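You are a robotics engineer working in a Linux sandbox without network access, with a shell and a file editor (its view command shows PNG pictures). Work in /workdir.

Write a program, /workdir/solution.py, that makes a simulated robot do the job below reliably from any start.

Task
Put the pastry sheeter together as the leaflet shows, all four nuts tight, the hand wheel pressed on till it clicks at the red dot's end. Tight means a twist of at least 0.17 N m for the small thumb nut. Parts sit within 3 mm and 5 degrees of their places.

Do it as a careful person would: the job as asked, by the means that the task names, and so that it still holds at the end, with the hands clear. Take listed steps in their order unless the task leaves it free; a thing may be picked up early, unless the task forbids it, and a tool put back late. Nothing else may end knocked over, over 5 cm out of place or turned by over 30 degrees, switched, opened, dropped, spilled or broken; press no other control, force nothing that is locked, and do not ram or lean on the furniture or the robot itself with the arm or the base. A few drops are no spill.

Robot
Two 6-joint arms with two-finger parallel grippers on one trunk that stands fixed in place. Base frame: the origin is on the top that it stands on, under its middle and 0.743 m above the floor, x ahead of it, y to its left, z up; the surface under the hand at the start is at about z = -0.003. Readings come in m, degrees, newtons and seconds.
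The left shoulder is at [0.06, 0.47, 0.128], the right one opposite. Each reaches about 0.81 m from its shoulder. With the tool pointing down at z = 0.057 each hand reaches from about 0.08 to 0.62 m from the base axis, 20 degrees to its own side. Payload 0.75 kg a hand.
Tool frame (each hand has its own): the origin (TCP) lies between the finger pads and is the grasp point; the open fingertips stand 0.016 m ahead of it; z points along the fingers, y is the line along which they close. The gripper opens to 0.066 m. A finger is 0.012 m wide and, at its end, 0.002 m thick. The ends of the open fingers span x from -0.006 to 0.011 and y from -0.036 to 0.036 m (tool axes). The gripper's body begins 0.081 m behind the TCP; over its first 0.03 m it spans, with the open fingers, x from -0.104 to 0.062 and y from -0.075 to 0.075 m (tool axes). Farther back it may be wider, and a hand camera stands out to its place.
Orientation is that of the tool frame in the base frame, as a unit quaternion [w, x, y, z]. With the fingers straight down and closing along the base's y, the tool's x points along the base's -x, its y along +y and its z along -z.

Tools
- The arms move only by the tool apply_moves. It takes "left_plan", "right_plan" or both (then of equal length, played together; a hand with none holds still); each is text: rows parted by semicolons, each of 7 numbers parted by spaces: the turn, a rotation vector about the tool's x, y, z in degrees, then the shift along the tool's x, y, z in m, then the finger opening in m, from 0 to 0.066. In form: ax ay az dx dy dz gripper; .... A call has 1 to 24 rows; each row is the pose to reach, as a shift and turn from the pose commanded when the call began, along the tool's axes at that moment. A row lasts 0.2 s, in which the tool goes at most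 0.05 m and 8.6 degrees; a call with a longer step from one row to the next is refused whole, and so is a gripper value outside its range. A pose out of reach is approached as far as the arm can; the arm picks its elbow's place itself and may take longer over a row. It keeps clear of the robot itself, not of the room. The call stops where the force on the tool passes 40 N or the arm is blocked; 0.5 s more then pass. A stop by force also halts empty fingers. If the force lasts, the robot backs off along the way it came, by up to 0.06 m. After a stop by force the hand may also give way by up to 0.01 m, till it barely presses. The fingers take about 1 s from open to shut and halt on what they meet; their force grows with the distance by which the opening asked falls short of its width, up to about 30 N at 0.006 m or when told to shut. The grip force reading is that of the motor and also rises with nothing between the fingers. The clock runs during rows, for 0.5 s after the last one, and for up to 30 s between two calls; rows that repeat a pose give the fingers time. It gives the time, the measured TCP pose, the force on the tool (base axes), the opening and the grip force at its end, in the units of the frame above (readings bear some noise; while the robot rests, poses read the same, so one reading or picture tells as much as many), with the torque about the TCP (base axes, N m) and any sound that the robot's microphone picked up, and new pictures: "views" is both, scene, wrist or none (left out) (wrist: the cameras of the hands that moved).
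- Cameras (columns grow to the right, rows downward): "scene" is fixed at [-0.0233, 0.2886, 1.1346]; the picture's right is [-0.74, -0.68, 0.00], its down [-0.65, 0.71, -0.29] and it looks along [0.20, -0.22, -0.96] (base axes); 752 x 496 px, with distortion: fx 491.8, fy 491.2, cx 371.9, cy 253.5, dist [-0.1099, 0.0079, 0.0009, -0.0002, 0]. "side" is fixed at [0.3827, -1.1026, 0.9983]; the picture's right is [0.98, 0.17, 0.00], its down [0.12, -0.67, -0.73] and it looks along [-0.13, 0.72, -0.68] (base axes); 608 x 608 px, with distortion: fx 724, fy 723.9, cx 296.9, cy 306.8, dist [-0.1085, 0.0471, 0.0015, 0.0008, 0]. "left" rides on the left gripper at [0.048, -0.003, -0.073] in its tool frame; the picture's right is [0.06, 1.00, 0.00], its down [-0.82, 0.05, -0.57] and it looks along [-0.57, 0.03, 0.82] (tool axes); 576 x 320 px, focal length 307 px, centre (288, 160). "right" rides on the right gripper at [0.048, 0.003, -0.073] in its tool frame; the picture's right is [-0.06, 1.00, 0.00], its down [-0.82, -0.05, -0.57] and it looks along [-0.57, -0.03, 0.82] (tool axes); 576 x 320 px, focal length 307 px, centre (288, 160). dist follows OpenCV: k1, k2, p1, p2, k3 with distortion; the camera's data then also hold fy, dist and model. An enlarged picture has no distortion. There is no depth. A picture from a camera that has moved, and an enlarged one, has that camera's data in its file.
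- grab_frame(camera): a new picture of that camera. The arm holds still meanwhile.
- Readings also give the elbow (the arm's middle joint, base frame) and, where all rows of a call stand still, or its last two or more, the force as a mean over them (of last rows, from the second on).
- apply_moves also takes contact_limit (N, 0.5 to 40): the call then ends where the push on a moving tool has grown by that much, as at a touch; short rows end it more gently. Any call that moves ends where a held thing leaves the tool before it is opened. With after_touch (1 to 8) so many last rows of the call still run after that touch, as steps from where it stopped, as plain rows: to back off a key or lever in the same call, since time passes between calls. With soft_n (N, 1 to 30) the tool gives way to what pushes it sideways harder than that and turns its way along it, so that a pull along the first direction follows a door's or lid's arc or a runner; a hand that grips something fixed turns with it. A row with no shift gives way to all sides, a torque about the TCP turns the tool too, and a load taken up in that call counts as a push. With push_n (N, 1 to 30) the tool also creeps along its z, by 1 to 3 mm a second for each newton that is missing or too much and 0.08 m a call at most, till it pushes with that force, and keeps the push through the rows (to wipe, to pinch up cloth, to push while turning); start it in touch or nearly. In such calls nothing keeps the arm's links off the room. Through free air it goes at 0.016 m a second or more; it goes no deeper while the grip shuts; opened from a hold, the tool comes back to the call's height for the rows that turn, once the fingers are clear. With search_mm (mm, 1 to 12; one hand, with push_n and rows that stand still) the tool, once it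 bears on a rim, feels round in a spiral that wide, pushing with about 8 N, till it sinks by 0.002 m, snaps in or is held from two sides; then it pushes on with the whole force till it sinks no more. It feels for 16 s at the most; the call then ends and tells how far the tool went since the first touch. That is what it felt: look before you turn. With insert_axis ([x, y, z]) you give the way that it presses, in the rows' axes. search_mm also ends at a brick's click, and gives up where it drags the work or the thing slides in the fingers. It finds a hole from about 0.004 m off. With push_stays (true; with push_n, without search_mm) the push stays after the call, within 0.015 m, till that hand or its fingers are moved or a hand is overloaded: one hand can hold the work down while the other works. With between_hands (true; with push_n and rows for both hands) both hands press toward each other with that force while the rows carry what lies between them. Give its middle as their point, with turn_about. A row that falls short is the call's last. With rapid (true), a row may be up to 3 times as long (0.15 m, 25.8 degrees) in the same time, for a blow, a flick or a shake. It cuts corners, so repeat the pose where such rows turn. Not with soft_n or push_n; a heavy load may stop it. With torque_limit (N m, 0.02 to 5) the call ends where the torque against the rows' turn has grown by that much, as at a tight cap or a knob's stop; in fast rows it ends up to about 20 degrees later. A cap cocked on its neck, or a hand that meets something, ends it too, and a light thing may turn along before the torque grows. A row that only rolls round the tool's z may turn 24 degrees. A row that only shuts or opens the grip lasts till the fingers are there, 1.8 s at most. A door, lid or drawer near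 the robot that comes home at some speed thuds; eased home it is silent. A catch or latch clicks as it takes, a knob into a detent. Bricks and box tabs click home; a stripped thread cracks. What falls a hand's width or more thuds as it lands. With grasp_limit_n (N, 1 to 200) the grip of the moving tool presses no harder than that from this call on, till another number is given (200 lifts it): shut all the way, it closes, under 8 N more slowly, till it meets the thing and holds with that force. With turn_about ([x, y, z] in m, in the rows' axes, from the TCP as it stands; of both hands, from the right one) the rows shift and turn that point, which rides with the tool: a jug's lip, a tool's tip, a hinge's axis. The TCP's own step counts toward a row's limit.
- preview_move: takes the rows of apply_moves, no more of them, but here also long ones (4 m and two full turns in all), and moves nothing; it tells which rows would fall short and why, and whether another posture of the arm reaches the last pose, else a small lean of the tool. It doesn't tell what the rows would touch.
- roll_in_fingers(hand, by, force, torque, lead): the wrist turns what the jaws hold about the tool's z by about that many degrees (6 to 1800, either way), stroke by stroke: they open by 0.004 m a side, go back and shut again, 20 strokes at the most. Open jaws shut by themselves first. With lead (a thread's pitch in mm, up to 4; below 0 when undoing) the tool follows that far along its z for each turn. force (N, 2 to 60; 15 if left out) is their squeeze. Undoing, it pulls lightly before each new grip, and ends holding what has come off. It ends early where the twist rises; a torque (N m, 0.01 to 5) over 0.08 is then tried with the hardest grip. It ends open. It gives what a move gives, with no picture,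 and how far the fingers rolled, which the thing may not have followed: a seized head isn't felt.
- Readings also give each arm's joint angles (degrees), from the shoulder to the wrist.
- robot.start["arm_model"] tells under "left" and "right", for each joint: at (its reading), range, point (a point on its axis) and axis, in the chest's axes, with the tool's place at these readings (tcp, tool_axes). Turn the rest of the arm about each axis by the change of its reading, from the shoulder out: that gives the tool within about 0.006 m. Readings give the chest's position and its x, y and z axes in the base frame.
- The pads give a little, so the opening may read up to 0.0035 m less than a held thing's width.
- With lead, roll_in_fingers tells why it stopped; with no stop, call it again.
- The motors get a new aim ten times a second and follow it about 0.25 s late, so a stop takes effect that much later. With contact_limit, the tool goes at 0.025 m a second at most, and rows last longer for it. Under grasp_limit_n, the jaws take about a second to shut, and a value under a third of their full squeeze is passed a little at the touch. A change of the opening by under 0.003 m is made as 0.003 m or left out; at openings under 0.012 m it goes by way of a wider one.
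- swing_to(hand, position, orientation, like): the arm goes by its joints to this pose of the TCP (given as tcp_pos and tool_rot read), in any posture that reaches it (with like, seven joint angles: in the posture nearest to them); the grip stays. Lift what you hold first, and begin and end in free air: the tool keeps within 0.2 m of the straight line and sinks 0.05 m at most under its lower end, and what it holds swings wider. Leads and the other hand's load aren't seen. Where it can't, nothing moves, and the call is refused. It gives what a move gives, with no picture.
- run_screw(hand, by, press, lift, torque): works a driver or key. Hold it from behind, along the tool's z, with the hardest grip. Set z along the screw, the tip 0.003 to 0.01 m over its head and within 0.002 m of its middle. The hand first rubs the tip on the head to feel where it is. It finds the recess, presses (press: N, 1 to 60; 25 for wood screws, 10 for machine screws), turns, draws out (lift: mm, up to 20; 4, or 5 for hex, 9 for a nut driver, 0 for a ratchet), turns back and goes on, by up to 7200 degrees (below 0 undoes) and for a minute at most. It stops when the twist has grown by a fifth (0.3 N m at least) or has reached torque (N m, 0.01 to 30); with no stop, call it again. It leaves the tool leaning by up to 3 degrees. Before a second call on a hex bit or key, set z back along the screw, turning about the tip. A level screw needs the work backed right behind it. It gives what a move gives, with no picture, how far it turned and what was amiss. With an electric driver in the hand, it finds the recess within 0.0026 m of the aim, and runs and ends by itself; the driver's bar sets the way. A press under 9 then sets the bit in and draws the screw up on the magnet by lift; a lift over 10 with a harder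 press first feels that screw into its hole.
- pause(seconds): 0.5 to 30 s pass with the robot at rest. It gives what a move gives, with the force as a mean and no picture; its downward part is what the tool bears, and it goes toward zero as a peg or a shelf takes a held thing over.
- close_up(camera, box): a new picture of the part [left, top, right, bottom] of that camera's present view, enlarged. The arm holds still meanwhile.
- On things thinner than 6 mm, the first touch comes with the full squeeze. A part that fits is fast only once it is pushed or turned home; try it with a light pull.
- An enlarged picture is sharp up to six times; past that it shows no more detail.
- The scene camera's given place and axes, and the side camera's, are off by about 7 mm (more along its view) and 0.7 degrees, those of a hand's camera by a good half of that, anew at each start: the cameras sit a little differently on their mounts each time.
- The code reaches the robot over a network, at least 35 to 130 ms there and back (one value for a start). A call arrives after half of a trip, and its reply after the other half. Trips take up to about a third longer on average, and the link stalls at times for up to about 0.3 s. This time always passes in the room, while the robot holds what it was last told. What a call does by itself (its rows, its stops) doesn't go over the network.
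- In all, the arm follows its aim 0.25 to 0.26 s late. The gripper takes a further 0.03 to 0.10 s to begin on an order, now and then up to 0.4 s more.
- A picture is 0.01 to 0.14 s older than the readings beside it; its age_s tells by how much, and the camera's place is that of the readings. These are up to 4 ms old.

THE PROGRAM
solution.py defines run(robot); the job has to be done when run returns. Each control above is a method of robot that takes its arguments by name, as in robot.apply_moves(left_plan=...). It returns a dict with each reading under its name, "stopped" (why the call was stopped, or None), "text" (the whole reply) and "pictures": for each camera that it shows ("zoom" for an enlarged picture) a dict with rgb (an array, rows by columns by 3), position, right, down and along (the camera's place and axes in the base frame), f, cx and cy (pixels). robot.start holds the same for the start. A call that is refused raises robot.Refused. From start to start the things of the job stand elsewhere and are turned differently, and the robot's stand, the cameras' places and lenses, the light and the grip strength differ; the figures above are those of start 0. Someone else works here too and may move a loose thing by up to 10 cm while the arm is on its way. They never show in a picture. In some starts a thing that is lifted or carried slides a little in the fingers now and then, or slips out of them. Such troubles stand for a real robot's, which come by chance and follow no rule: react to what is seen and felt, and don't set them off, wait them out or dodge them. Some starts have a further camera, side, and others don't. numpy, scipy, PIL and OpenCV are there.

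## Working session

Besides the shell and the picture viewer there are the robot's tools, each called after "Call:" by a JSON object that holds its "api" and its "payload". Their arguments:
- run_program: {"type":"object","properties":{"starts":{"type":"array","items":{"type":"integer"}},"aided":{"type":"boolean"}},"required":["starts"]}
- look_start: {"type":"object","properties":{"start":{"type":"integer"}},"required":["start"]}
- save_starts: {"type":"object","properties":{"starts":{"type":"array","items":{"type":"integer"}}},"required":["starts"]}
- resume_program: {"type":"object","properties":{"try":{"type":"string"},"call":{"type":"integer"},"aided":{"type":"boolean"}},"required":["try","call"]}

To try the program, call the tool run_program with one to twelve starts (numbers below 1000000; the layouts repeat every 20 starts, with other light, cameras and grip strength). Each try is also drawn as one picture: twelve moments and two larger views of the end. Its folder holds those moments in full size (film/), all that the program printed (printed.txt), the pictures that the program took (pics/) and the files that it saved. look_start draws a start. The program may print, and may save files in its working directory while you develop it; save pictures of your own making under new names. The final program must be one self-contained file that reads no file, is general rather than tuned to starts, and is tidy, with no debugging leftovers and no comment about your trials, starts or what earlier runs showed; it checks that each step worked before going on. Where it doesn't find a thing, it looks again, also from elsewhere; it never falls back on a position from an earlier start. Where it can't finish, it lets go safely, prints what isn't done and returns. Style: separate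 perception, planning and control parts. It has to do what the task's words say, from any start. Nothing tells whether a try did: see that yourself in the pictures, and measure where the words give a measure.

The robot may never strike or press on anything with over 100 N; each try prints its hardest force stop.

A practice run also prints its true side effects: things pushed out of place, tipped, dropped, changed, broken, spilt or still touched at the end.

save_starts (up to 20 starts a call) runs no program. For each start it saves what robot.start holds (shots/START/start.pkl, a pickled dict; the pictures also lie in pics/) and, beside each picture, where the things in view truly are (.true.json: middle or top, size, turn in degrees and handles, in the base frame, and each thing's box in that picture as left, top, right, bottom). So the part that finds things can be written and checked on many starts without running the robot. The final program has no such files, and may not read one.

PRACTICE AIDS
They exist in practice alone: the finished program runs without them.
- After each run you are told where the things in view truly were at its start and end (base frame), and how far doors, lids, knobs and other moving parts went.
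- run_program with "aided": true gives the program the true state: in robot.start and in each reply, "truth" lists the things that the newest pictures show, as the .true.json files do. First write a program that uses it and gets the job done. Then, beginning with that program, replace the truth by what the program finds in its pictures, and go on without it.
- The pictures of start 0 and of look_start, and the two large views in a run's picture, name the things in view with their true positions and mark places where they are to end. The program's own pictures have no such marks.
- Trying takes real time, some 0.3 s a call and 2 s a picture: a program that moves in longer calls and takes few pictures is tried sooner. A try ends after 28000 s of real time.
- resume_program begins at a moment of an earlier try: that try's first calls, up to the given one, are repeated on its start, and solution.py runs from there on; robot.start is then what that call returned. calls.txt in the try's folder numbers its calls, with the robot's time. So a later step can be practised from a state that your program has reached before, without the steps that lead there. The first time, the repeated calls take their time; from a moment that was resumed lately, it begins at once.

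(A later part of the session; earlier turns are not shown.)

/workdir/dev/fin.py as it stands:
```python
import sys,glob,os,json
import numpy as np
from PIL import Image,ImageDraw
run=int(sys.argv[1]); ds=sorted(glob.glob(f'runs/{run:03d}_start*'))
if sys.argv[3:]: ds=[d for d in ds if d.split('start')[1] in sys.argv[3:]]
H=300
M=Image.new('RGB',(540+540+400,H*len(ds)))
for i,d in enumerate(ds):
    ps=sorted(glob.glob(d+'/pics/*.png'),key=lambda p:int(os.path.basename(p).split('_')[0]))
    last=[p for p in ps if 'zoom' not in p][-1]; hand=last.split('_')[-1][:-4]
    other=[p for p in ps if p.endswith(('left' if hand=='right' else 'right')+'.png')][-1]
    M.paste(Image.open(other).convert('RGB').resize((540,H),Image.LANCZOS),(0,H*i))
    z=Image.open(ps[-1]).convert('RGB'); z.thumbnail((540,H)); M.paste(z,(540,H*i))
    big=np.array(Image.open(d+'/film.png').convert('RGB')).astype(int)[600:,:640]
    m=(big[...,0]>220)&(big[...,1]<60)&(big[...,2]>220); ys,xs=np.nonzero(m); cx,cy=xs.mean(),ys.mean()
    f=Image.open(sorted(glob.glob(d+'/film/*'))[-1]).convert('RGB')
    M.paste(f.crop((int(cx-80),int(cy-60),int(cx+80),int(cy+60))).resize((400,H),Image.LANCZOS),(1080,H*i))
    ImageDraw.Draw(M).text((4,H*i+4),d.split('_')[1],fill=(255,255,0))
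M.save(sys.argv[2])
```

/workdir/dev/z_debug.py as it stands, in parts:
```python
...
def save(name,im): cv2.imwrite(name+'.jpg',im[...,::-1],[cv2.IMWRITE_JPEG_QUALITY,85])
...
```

Call:
{"api": "run_program", "payload": {"starts": [140,141,142,143,144,145,146,147,148,149]}}

```text
start 140: the program ran to its end; ended at 2697 s after 1577 calls; force stops 0; side effects: none; picture: runs/070_start140/film.png
truly, at the start (base frame, m): sheeter frame middle [0.304, 0.02, 0.057], turned 77.0 degrees; flour pan middle [0.368, 0.251, 0.003], turned 101.0 degrees; brass bearing middle [0.403, -0.157, 0.005], turned -148.0 degrees; brass bearing middle [0.226, -0.429, 0.005], turned -28.0 degrees; blue gap block middle [0.141, -0.154, 0.015], turned 168.0 degrees; blue gap block middle [0.263, -0.529, 0.015], turned 116.0 degrees; black bearing middle [0.543, -0.331, 0.008], turned 10.0 degrees; black bearing middle [0.407, -0.314, 0.008], turned 71.0 degrees; steel drive roller middle [0.111, 0.271, 0.019], turned -34.0 degrees; white upper roller middle [0.171, 0.242, 0.019], turned 146.0 degrees; clamp bar middle [0.307, -0.167, 0.002], turned -83.0 degrees; feed board middle [0.479, 0.248, 0.02], turned 91.0 degrees; clamp bar middle [0.461, -0.158, 0.002], turned -179.0 degrees; feed board middle [0.362, 0.475, 0.02], turned -165.0 degrees; finger guard middle [0.141, -0.023, 0.019], turned -101.0 degrees; small thumb nut middle [0.335, -0.232, 0.004], turned -125.0 degrees
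truly, at the end (base frame, m): sheeter frame middle [0.306, 0.017, 0.057], turned 76.0 degrees; flour pan middle [0.306, 0.016, 0.016], turned 75.0 degrees; brass bearing middle [0.326, 0.094, 0.033], turned 75.0 degrees; brass bearing middle [0.285, -0.061, 0.033], turned 76.0 degrees; blue gap block middle [0.285, -0.061, 0.06], turned -104.0 degrees; blue gap block middle [0.326, 0.094, 0.06], turned 75.0 degrees; black bearing middle [0.326, 0.094, 0.089], turned -104.0 degrees; black bearing middle [0.286, -0.06, 0.089], turned -104.0 degrees; steel drive roller middle [0.308, 0.024, 0.041], turned 165.0 degrees; white upper roller middle [0.306, 0.018, 0.078], turned -15.0 degrees; clamp bar middle [0.286, -0.061, 0.106], turned -104.0 degrees; feed board middle [0.349, 0.005, 0.033], turned -104.0 degrees; clamp bar middle [0.326, 0.094, 0.106], turned -104.0 degrees; feed board middle [0.262, 0.029, 0.033], turned -104.0 degrees; finger guard middle [0.334, 0.01, 0.084], turned 76.0 degrees; small thumb nut middle [0.302, 0.1, 0.119], turned 41.0 degrees
The sheeter is put together.

start 141: the program ran to its end; ended at 2713 s after 1540 calls; force stops 0; side effects: none; picture: runs/070_start141/film.png
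truly, at the start (base frame, m): sheeter frame middle [0.367, 0.045, 0.055], turned -95.0 degrees; flour pan middle [0.399, 0.253, -0.003], turned -116.0 degrees; brass bearing middle [0.109, -0.15, -0.001], turned 117.0 degrees; brass bearing middle [0.311, -0.362, -0.001], turned 164.0 degrees; blue gap block middle [0.253, -0.225, 0.01], turned 7.0 degrees; blue gap block middle [0.356, -0.101, 0.01], turned -111.0 degrees; black bearing middle [0.447, -0.291, 0.002], turned -157.0 degrees; black bearing middle [0.456, -0.138, 0.002], turned -164.0 degrees; steel drive roller middle [0.178, 0.279, 0.014], turned 25.0 degrees; white upper roller middle [0.238, 0.318, 0.014], turned -155.0 degrees; clamp bar middle [0.387, -0.442, -0.005], turned 156.0 degrees; feed board middle [0.578, 0.25, 0.015], turned 103.0 degrees; clamp bar middle [0.485, -0.055, -0.005], turned 154.0 degrees; feed board middle [0.59, 0.414, 0.015], turned -18.0 degrees; finger guard middle [0.194, -0.032, 0.014], turned -103.0 degrees; small thumb nut middle [0.448, -0.208, -0.002], turned -105.0 degrees
truly, at the end (base frame, m): sheeter frame middle [0.367, 0.046, 0.055], turned -95.0 degrees; flour pan middle [0.367, 0.046, 0.011], turned 85.0 degrees; brass bearing middle [0.374, 0.131, 0.029], turned 85.0 degrees; brass bearing middle [0.36, -0.04, 0.029], turned 85.0 degrees; blue gap block middle [0.36, -0.039, 0.058], turned 85.0 degrees; blue gap block middle [0.374, 0.131, 0.058], turned -95.0 degrees; black bearing middle [0.374, 0.13, 0.089], turned 85.0 degrees; black bearing middle [0.36, -0.04, 0.089], turned 85.0 degrees; steel drive roller middle [0.366, 0.037, 0.038], turned -5.0 degrees; white upper roller middle [0.367, 0.046, 0.077], turned -5.0 degrees; clamp bar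 middle [0.36, -0.039, 0.107], turned -95.0 degrees; feed board middle [0.416, 0.042, 0.029], turned 85.0 degrees; clamp bar middle [0.373, 0.13, 0.107], turned 85.0 degrees; feed board middle [0.318, 0.049, 0.029], turned 85.0 degrees; finger guard middle [0.336, 0.048, 0.084], turned -95.0 degrees; small thumb nut middle [0.348, 0.133, 0.121], turned 18.0 degrees
The sheeter is put together.

start 142: the program ran to its end; ended at 2498 s after 1494 calls; force stops 0; side effects: none; picture: runs/070_start142/film.png
truly, at the start (base frame, m): sheeter frame middle [0.231, 0.03, 0.057], turned -90.0 degrees; flour pan middle [-0.048, 0.152, 0.003], turned -37.0 degrees; brass bearing middle [0.026, -0.091, 0.005], turned 126.0 degrees; brass bearing middle [0.354, -0.073, 0.005], turned -93.0 degrees; blue gap block middle [0.006, -0.174, 0.015], turned 25.0 degrees; blue gap block middle [0.109, -0.092, 0.015], turned 44.0 degrees; black bearing middle [0.337, -0.127, 0.008], turned -75.0 degrees; black bearing middle [0.367, -0.303, 0.008], turned -124.0 degrees; steel drive roller middle [0.16, 0.262, 0.019], turned -8.0 degrees; white upper roller middle [0.224, 0.262, 0.019], turned -8.0 degrees; clamp bar middle [0.178, -0.123, 0.002], turned -61.0 degrees; feed board middle [0.4, 0.254, 0.02], turned -2.0 degrees; clamp bar middle [0.226, -0.253, 0.002], turned -49.0 degrees; feed board middle [0.448, 0.424, 0.02], turned -3.0 degrees; finger guard middle [0.121, 0.051, 0.019], turned -92.0 degrees; small thumb nut middle [0.224, -0.187, 0.004], turned 40.0 degrees
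truly, at the end (base frame, m): sheeter frame middle [0.231, 0.03, 0.057], turned -90.0 degrees; flour pan middle [0.23, 0.03, 0.016], turned 91.0 degrees; brass bearing middle [0.231, 0.11, 0.033], turned -90.0 degrees; brass bearing middle [0.232, -0.049, 0.033], turned -90.0 degrees; blue gap block middle [0.231, 0.11, 0.06], turned -90.0 degrees; blue gap block middle [0.232, -0.049, 0.06], turned 90.0 degrees; black bearing middle [0.231, -0.048, 0.089], turned -90.0 degrees; black bearing middle [0.23, 0.11, 0.089], turned -89.0 degrees; steel drive roller middle [0.231, 0.022, 0.041], turned 1.0 degrees; white upper roller middle [0.231, 0.03, 0.077], turned -180.0 degrees; clamp bar middle [0.229, 0.109, 0.106], turned -90.0 degrees; feed board middle [0.276, 0.031, 0.033], turned 90.0 degrees; clamp bar middle [0.232, -0.05, 0.106], turned 91.0 degrees; feed board middle [0.185, 0.03, 0.033], turned -90.0 degrees; finger guard middle [0.202, 0.03, 0.084], turned -90.0 degrees; small thumb nut middle [0.255, -0.049, 0.118], turned -121.0 degrees
The sheeter is put together.

start 143: the program ran to its end; ended at 2729 s after 1583 calls; force stops 0; side effects: none; picture: runs/070_start143/film.png
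truly, at the start (base frame, m): sheeter frame middle [0.384, 0.044, 0.063], turned 167.0 degrees; flour pan middle [0.469, 0.452, 0.0], turned 83.0 degrees; brass bearing middle [0.32, -0.214, 0.003], turned 20.0 degrees; brass bearing middle [0.316, -0.275, 0.003], turned -168.0 degrees; blue gap block middle [0.501, -0.42, 0.014], turned -37.0 degrees; blue gap block middle [0.273, -0.465, 0.014], turned 132.0 degrees; black bearing middle [0.592, -0.341, 0.006], turned 112.0 degrees; black bearing middle [0.118, -0.096, 0.006], turned -169.0 degrees; steel drive roller middle [0.222, 0.355, 0.019], turned 160.0 degrees; white upper roller middle [0.295, 0.339, 0.019], turned 160.0 degrees; clamp bar middle [0.361, -0.144, -0.001], turned 104.0 degrees; feed board middle [0.472, 0.244, 0.02], turned -128.0 degrees; clamp bar middle [0.46, -0.22, -0.001], turned -49.0 degrees; feed board middle [0.6, 0.452, 0.02], turned -140.0 degrees; finger guard middle [0.198, 0.088, 0.019], turned -109.0 degrees; small thumb nut middle [0.37, -0.232, 0.002], turned 96.0 degrees
truly, at the end (base frame, m): sheeter frame middle [0.384, 0.044, 0.063], turned 167.0 degrees; flour pan middle [0.384, 0.045, 0.015], turned -13.0 degrees; brass bearing middle [0.474, 0.023, 0.035], turned 167.0 degrees; brass bearing middle [0.295, 0.063, 0.035], turned -12.0 degrees; blue gap block middle [0.294, 0.064, 0.066], turned 168.0 degrees; blue gap block middle [0.474, 0.024, 0.066], turned -13.0 degrees; black bearing middle [0.294, 0.064, 0.1], turned 168.0 degrees; steel drive roller middle [0.375, 0.046, 0.044], turned 78.0 degrees; white upper roller middle [0.383, 0.043, 0.086], turned 77.0 degrees; clamp bar middle [0.474, 0.024, 0.119], turned 167.0 degrees; feed board middle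 [0.372, -0.008, 0.035], turned -13.0 degrees; clamp bar middle [0.295, 0.064, 0.119], turned -13.0 degrees; feed board middle [0.395, 0.095, 0.035], turned -13.0 degrees; finger guard middle [0.392, 0.077, 0.094], turned -13.0 degrees; small thumb nut middle [0.3, 0.091, 0.134], turned -66.0 degrees; small thumb nut middle [0.288, 0.036, 0.134], turned 133.0 degrees
The sheeter is put together.

start 144: the program ran to its end; ended at 2688 s after 1619 calls; force stops 0; side effects: none; picture: runs/070_start144/film.png
truly, at the start (base frame, m): sheeter frame middle [0.358, 0.022, 0.056], turned 84.0 degrees; flour pan middle [0.442, 0.231, -0.002], turned -87.0 degrees; brass bearing middle [0.308, -0.155, 0.001], turned -153.0 degrees; brass bearing middle [0.221, 0.013, 0.001], turned 23.0 degrees; blue gap block middle [0.234, -0.199, 0.011], turned 138.0 degrees; blue gap block middle [0.435, -0.263, 0.011], turned -95.0 degrees; black bearing middle [0.074, -0.221, 0.004], turned 0.0 degrees; black bearing middle [0.474, -0.155, 0.004], turned -161.0 degrees; steel drive roller middle [0.143, 0.293, 0.016], turned -18.0 degrees; white upper roller middle [0.21, 0.281, 0.016], turned -18.0 degrees; clamp bar middle [0.399, -0.202, -0.003], turned -95.0 degrees; feed board middle [0.354, 0.282, 0.017], turned -90.0 degrees; clamp bar middle [0.135, -0.213, -0.003], turned 39.0 degrees; feed board middle [0.527, 0.483, 0.017], turned -31.0 degrees; finger guard middle [0.134, 0.004, 0.015], turned -98.0 degrees; small thumb nut middle [0.413, -0.305, 0.0], turned -6.0 degrees
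truly, at the end (base frame, m): sheeter frame middle [0.358, 0.023, 0.056], turned 84.0 degrees; flour pan middle [0.358, 0.022, 0.012], turned 84.0 degrees; brass bearing middle [0.368, 0.106, 0.031], turned 83.0 degrees; blue gap block middle [0.368, 0.106, 0.059], turned 84.0 degrees; blue gap block middle [0.348, -0.062, 0.059], turned 84.0 degrees; black bearing middle [0.349, -0.062, 0.09], turned 84.0 degrees; black bearing middle [0.367, 0.107, 0.09], turned 84.0 degrees; steel drive roller middle [0.359, 0.031, 0.039], turned 173.0 degrees; white upper roller middle [0.358, 0.023, 0.078], turned -7.0 degrees; clamp bar middle [0.35, -0.061, 0.108], turned -97.0 degrees; feed board middle [0.406, 0.017, 0.031], turned -96.0 degrees; clamp bar middle [0.368, 0.107, 0.108], turned -96.0 degrees; feed board middle [0.31, 0.029, 0.031], turned -96.0 degrees; finger guard middle [0.389, 0.019, 0.085], turned 84.0 degrees; small thumb nut middle [0.323, -0.059, 0.121], turned -141.0 degrees; small thumb nut middle [0.375, -0.064, 0.121], turned 74.0 degrees
The sheeter is put together.

start 145: the program ran to its end; ended at 2447 s after 1440 calls; force stops 0; side effects: none; picture: runs/070_start145/film.png
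truly, at the start (base frame, m): sheeter frame middle [0.295, 0.031, 0.06], turned -101.0 degrees; flour pan middle [0.532, 0.327, 0.006], turned 178.0 degrees; brass bearing middle [0.041, -0.212, 0.008], turned 164.0 degrees; brass bearing middle [0.466, 0.042, 0.008], turned -6.0 degrees; blue gap block middle [0.041, -0.092, 0.018], turned -87.0 degrees; blue gap block middle [0.02, -0.322, 0.018], turned -177.0 degrees; black bearing middle [0.272, -0.178, 0.011], turned -19.0 degrees; black bearing middle [0.249, -0.405, 0.011], turned 9.0 degrees; steel drive roller middle [0.237, 0.309, 0.022], turned -21.0 degrees; white upper roller middle [0.302, 0.295, 0.022], turned 159.0 degrees; clamp bar middle [0.346, -0.155, 0.005], turned -104.0 degrees; feed board middle [0.562, 0.193, 0.023], turned 61.0 degrees; clamp bar middle [0.13, -0.197, 0.005], turned -115.0 degrees; feed board middle [0.529, 0.42, 0.023], turned -156.0 degrees; finger guard middle [0.153, 0.029, 0.022], turned -90.0 degrees; small thumb nut middle [0.272, -0.348, 0.007], turned 99.0 degrees
truly, at the end (base frame, m): sheeter frame middle [0.295, 0.031, 0.06], turned -101.0 degrees; flour pan middle [0.295, 0.03, 0.019], turned -101.0 degrees; brass bearing middle [0.281, -0.046, 0.036], turned 80.0 degrees; brass bearing middle [0.309, 0.11, 0.036], turned -101.0 degrees; blue gap block middle [0.281, -0.046, 0.063], turned -100.0 degrees; blue gap block middle [0.31, 0.11, 0.063], turned 79.0 degrees; black bearing middle [0.28, -0.046, 0.092], turned -100.0 degrees; black bearing middle [0.309, 0.11, 0.092], turned 80.0 degrees; steel drive roller middle [0.293, 0.024, 0.044], turned -10.0 degrees; white upper roller middle [0.295, 0.031, 0.081], turned 169.0 degrees; clamp bar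 middle [0.28, -0.047, 0.109], turned 79.0 degrees; feed board middle [0.25, 0.039, 0.036], turned 80.0 degrees; clamp bar middle [0.309, 0.109, 0.109], turned 80.0 degrees; feed board middle [0.339, 0.022, 0.036], turned 79.0 degrees; finger guard middle [0.267, 0.037, 0.087], turned 79.0 degrees; small thumb nut middle [0.285, 0.114, 0.121], turned 11.0 degrees
The sheeter is put together.

start 146: the program ran to its end; ended at 2759 s after 1619 calls; force stops 0; side effects: none; picture: runs/070_start146/film.png
truly, at the start (base frame, m): sheeter frame middle [0.335, 0.066, 0.062], turned -13.0 degrees; flour pan middle [0.457, 0.235, 0.006], turned -89.0 degrees; brass bearing middle [0.155, -0.316, 0.008], turned 6.0 degrees; brass bearing middle [0.384, -0.455, 0.008], turned 41.0 degrees; blue gap block middle [0.416, -0.156, 0.018], turned -5.0 degrees; blue gap block middle [0.309, -0.121, 0.018], turned 87.0 degrees; black bearing middle [0.246, -0.061, 0.011], turned 146.0 degrees; black bearing middle [0.312, -0.205, 0.011], turned -70.0 degrees; steel drive roller middle [0.247, 0.351, 0.023], turned 161.0 degrees; white upper roller middle [0.312, 0.338, 0.023], turned 161.0 degrees; clamp bar middle [0.065, -0.146, 0.004], turned -35.0 degrees; feed board middle [0.58, 0.238, 0.024], turned -49.0 degrees; clamp bar middle [0.154, -0.187, 0.004], turned -136.0 degrees; feed board middle [0.541, 0.408, 0.024], turned -31.0 degrees; finger guard middle [0.173, 0.052, 0.022], turned -98.0 degrees; small thumb nut middle [0.261, -0.208, 0.007], turned -63.0 degrees
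truly, at the end (base frame, m): sheeter frame middle [0.335, 0.066, 0.062], turned -13.0 degrees; flour pan middle [0.336, 0.065, 0.019], turned 167.0 degrees; brass bearing middle [0.255, 0.084, 0.037], turned 167.0 degrees; brass bearing middle [0.415, 0.047, 0.037], turned 167.0 degrees; blue gap block middle [0.255, 0.084, 0.065], turned 167.0 degrees; blue gap block middle [0.415, 0.047, 0.065], turned -13.0 degrees; black bearing middle [0.415, 0.047, 0.095], turned 167.0 degrees; black bearing middle [0.255, 0.084, 0.095], turned -13.0 degrees; steel drive roller middle [0.343, 0.063, 0.045], turned -104.0 degrees; white upper roller middle [0.335, 0.066, 0.083], turned -103.0 degrees; clamp bar middle [0.415, 0.046, 0.112], turned -13.0 degrees; feed board middle [0.345, 0.111, 0.037], turned 167.0 degrees; clamp bar middle [0.256, 0.084, 0.112], turned -13.0 degrees; feed board middle [0.324, 0.02, 0.037], turned -13.0 degrees; finger guard middle [0.328, 0.037, 0.09], turned 167.0 degrees; small thumb nut middle [0.25, 0.06, 0.125], turned 95.0 degrees
The sheeter is put together.

start 147: the program ran to its end; ended at 2451 s after 1457 calls; force stops 0; side effects: none; picture: runs/070_start147/film.png
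truly, at the start (base frame, m): sheeter frame middle [0.292, 0.017, 0.055], turned -92.0 degrees; flour pan middle [0.436, 0.248, -0.003], turned 137.0 degrees; brass bearing middle [0.387, -0.443, 0.0], turned -4.0 degrees; brass bearing middle [0.1, -0.09, 0.0], turned -18.0 degrees; blue gap block middle [0.154, -0.068, 0.01], turned 111.0 degrees; blue gap block middle [0.424, 0.026, 0.01], turned -167.0 degrees; black bearing middle [0.177, -0.182, 0.003], turned 102.0 degrees; black bearing middle [0.388, -0.363, 0.003], turned 96.0 degrees; steel drive roller middle [0.178, 0.264, 0.015], turned 24.0 degrees; white upper roller middle [0.236, 0.3, 0.015], turned 24.0 degrees; clamp bar middle [0.275, -0.447, -0.004], turned -15.0 degrees; feed board middle [0.604, 0.215, 0.016], turned -39.0 degrees; clamp bar middle [0.319, -0.155, -0.004], turned -68.0 degrees; feed board middle [0.457, 0.521, 0.016], turned 34.0 degrees; finger guard middle [0.145, 0.049, 0.014], turned -119.0 degrees; small thumb nut middle [0.409, -0.302, -0.001], turned 89.0 degrees
truly, at the end (base frame, m): sheeter frame middle [0.292, 0.017, 0.055], turned -92.0 degrees; flour pan middle [0.291, 0.017, 0.011], turned 89.0 degrees; brass bearing middle [0.29, -0.067, 0.03], turned -92.0 degrees; brass bearing middle [0.294, 0.102, 0.03], turned 88.0 degrees; blue gap block middle [0.289, -0.068, 0.058], turned 89.0 degrees; blue gap block middle [0.294, 0.102, 0.058], turned 88.0 degrees; black bearing middle [0.294, 0.101, 0.089], turned 89.0 degrees; black bearing middle [0.29, -0.067, 0.089], turned -92.0 degrees; steel drive roller middle [0.292, 0.008, 0.038], turned -2.0 degrees; white upper roller middle [0.292, 0.017, 0.077], turned 178.0 degrees; clamp bar middle [0.289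, -0.068, 0.107], turned 88.0 degrees; feed board middle [0.243, 0.018, 0.03], turned -92.0 degrees; clamp bar middle [0.294, 0.101, 0.107], turned 88.0 degrees; feed board middle [0.341, 0.016, 0.03], turned -92.0 degrees; finger guard middle [0.261, 0.017, 0.084], turned -92.0 degrees; small thumb nut middle [0.32, 0.101, 0.12], turned -86.0 degrees
The sheeter is put together.

start 148: the program ran to its end; ended at 2564 s after 1544 calls; force stops 1, the hardest at 40 N; side effects: none; picture: runs/070_start148/film.png
truly, at the start (base frame, m): sheeter frame middle [0.371, -0.029, 0.063], turned -13.0 degrees; flour pan middle [0.373, 0.246, 0.003], turned -61.0 degrees; brass bearing middle [0.19, -0.52, 0.006], turned -58.0 degrees; brass bearing middle [0.394, -0.279, 0.006], turned -30.0 degrees; blue gap block middle [0.139, -0.157, 0.016], turned 169.0 degrees; blue gap block middle [0.024, -0.086, 0.016], turned 11.0 degrees; black bearing middle [0.249, -0.163, 0.009], turned -142.0 degrees; black bearing middle [0.426, -0.21, 0.009], turned -9.0 degrees; steel drive roller middle [0.155, 0.233, 0.021], turned 169.0 degrees; white upper roller middle [0.226, 0.23, 0.021], turned 169.0 degrees; clamp bar middle [0.288, -0.315, 0.001], turned -72.0 degrees; feed board middle [0.563, 0.269, 0.022], turned 36.0 degrees; clamp bar middle [0.484, -0.467, 0.001], turned 116.0 degrees; feed board middle [0.402, 0.427, 0.022], turned -56.0 degrees; finger guard middle [0.185, -0.035, 0.021], turned -93.0 degrees; small thumb nut middle [0.378, -0.212, 0.005], turned -100.0 degrees
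truly, at the end (base frame, m): sheeter frame middle [0.371, -0.029, 0.063], turned -13.0 degrees; flour pan middle [0.371, -0.029, 0.017], turned -14.0 degrees; brass bearing middle [0.285, -0.009, 0.036], turned -13.0 degrees; brass bearing middle [0.456, -0.05, 0.036], turned -13.0 degrees; blue gap block middle [0.456, -0.05, 0.066], turned 167.0 degrees; blue gap block middle [0.285, -0.009, 0.066], turned -13.0 degrees; black bearing middle [0.285, -0.009, 0.098], turned -13.0 degrees; black bearing middle [0.456, -0.05, 0.098], turned -13.0 degrees; steel drive roller middle [0.379, -0.032, 0.045], turned 76.0 degrees; white upper roller middle [0.372, -0.03, 0.085], turned 77.0 degrees; clamp bar middle [0.456, -0.05, 0.117], turned 167.0 degrees; feed board middle [0.383, 0.02, 0.037], turned -14.0 degrees; clamp bar middle [0.285, -0.01, 0.117], turned 167.0 degrees; feed board middle [0.359, -0.078, 0.037], turned 167.0 degrees; finger guard middle [0.364, -0.06, 0.093], turned -13.0 degrees; small thumb nut middle [0.292, 0.017, 0.13], turned 26.0 degrees
The sheeter is put together.

start 149: the program ran to its end; ended at 2717 s after 1628 calls; force stops 0; side effects: none; picture: runs/070_start149/film.png
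truly, at the start (base frame, m): sheeter frame middle [0.359, -0.01, 0.061], turned 7.0 degrees; flour pan middle [0.389, 0.402, -0.002], turned -65.0 degrees; brass bearing middle [0.266, -0.273, 0.001], turned -178.0 degrees; brass bearing middle [0.066, -0.159, 0.001], turned -79.0 degrees; blue gap block middle [0.334, -0.477, 0.012], turned 175.0 degrees; blue gap block middle [0.279, -0.359, 0.012], turned -23.0 degrees; black bearing middle [0.143, -0.095, 0.005], turned 149.0 degrees; black bearing middle [0.268, -0.159, 0.005], turned 150.0 degrees; steel drive roller middle [0.196, 0.267, 0.017], turned -142.0 degrees; white upper roller middle [0.247, 0.321, 0.017], turned -142.0 degrees; clamp bar middle [0.155, -0.223, -0.003], turned 52.0 degrees; feed board middle [0.484, 0.229, 0.018], turned -169.0 degrees; clamp bar middle [0.358, -0.181, -0.003], turned -59.0 degrees; feed board middle [0.534, 0.421, 0.018], turned 171.0 degrees; finger guard middle [0.183, 0.05, 0.017], turned -71.0 degrees; small thumb nut middle [0.439, -0.237, 0.0], turned -60.0 degrees
truly, at the end (base frame, m): sheeter frame middle [0.359, -0.011, 0.061], turned 7.0 degrees; flour pan middle [0.36, -0.011, 0.014], turned -173.0 degrees; brass bearing middle [0.451, 0.002, 0.034], turned 8.0 degrees; brass bearing middle [0.268, -0.023, 0.034], turned 7.0 degrees; blue gap block middle [0.268, -0.023, 0.064], turned -173.0 degrees; blue gap block middle [0.451, 0.001, 0.064], turned -172.0 degrees; black bearing middle [0.451, 0.001, 0.099], turned -172.0 degrees; black bearing middle [0.268, -0.023, 0.099], turned 7.0 degrees; steel drive roller middle [0.369, -0.009, 0.043], turned -82.0 degrees; white upper roller middle [0.36, -0.011, 0.085], turned 97.0 degrees; clamp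 bar middle [0.451, 0.001, 0.118], turned 7.0 degrees; feed board middle [0.354, 0.042, 0.034], turned 7.0 degrees; clamp bar middle [0.269, -0.023, 0.118], turned -173.0 degrees; feed board middle [0.366, -0.063, 0.034], turned -173.0 degrees; finger guard middle [0.365, -0.043, 0.093], turned -173.0 degrees; small thumb nut middle [0.272, -0.05, 0.132], turned 140.0 degrees
The sheeter is put together.
```

```bash
cd /workdir; cmp solution.py runs/070_start140/solution.py && echo same; python3 dev/fin.py 70 dev/fin_a.png; python3 - <<'E'
from PIL import Image,ImageDraw
M=Image.open('dev/fin_a.png'); O=Image.new('RGB',(1500,2*(225+167)))
for i in range(10):
    x,y=300*(i%5),392*(i//5)
    O.paste(M.crop((1080,300*i,1480,300*i+300)).resize((300,225),Image.LANCZOS),(x,y)); O.paste(M.crop((540,300*i,1080,300*i+300)).resize((300,167),Image.LANCZOS),(x,y+225))
    ImageDraw.Draw(O).text((x+4,y+4),str(140+i),fill=(0,0,255))
O.save('dev/fin_c.png')
E
awk 'NF>4' runs/070_start148/calls.txt | head -5; for s in 140 141 142 143 144 145 146 147 148 149; do echo -n "$s: "; ls runs/070_start$s/pics | grep "scene.png" | sort -n | tail -n +5| tr '\n' ' '; echo -n " | "; done; echo; tail -42 runs/070_start148/calls.txt | awk '{printf "%s:%s%s ", $1,$2,substr($4,1,1)}'; ls runs/070_start148/film
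```

```text
same
140: 175_scene.png  | 141:  | 142:  | 143:  | 144:  | 145:  | 146:  | 147:  | 148:  | 149:  | 
1503:2519.1c 1504:2520.6a 1505:2520.7g 1506:2521.1c 1507:2523.2a 1508:2523.3g 1509:2523.7c 1510:2525.3a 1511:2525.4g 1512:2525.7c 1513:2527.1a 1514:2527.2g 1515:2527.6c 1516:2528.9a 1517:2529.0g 1518:2529.4c 1519:2531.8a 1520:2532.8a 1521:2533.8a 1522:2534.6a 1523:2535.5a 1524:2535.6g 1525:2536.1c 1526:2537.6a 1527:2537.6g 1528:2538.0c 1529:2539.5a 1530:2540.5a 1531:2541.5a 1532:2542.5a 1533:2543.5a 1534:2544.5a 1535:2545.2a 1536:2546.4a 1537:2546.5g 1538:2546.9c 1539:2548.4a 1540:2551.2a 1541:2552.8a 1542:2557.3a 1543:2562.8a 1544:2563.9a 00_0s.png
01_76s.png
02_129s.png
03_247s.png
04_384s.png
05_591s.png
06_861s.png
07_1065s.png
08_1311s.png
09_1704s.png
10_2106s.png
11_2564s.png
```

View /workdir/dev/fin_c.png

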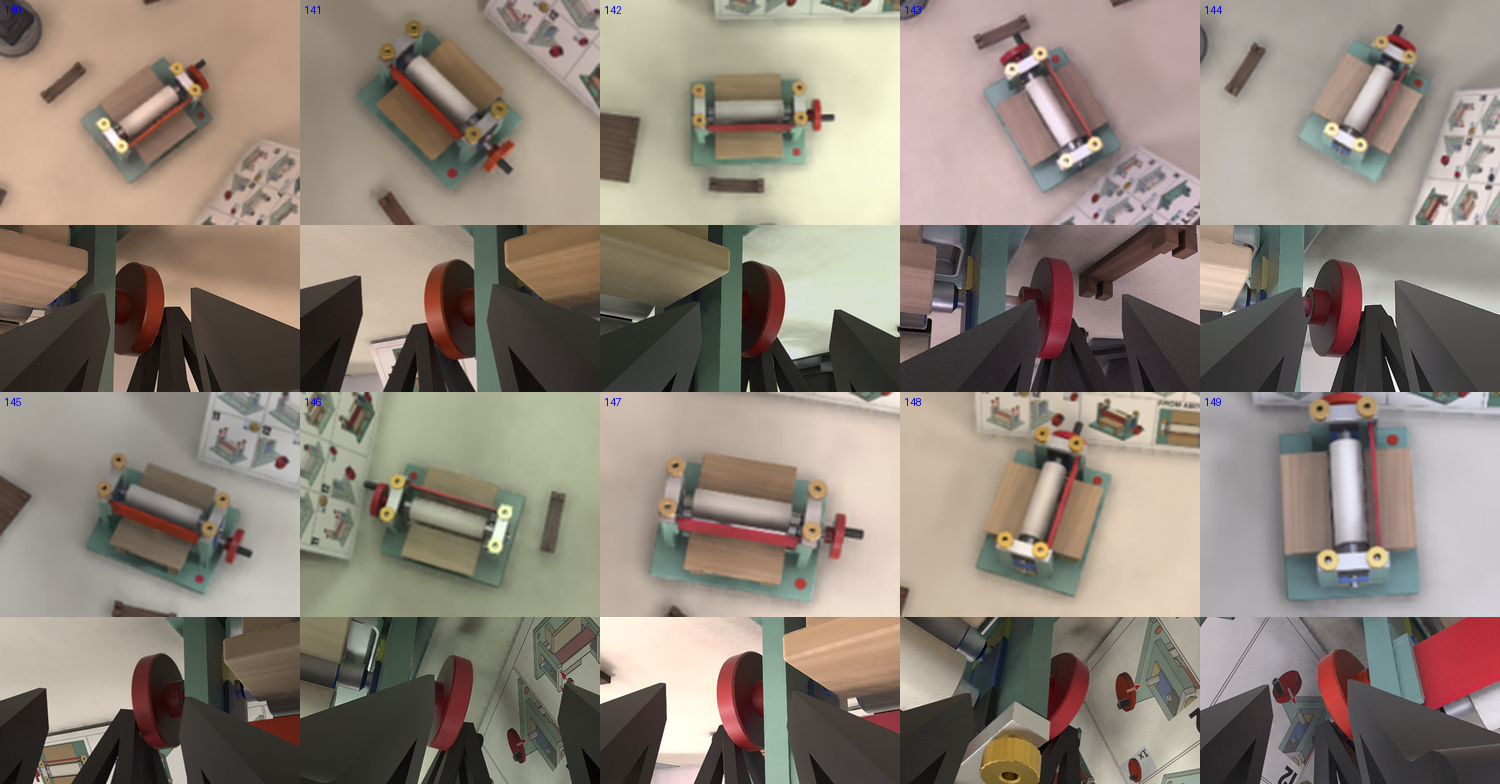

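```bash
cd /workdir; grep -n -i "debug\|todo\|earlier run\|start [0-9]\|truth\|pickle\|open(\|imwrite" solution.py; grep -c "print(" solution.py; cmp solution.py runs/070_start149/solution.py && echo "same as last run"
```

```text
2
same as last run
```

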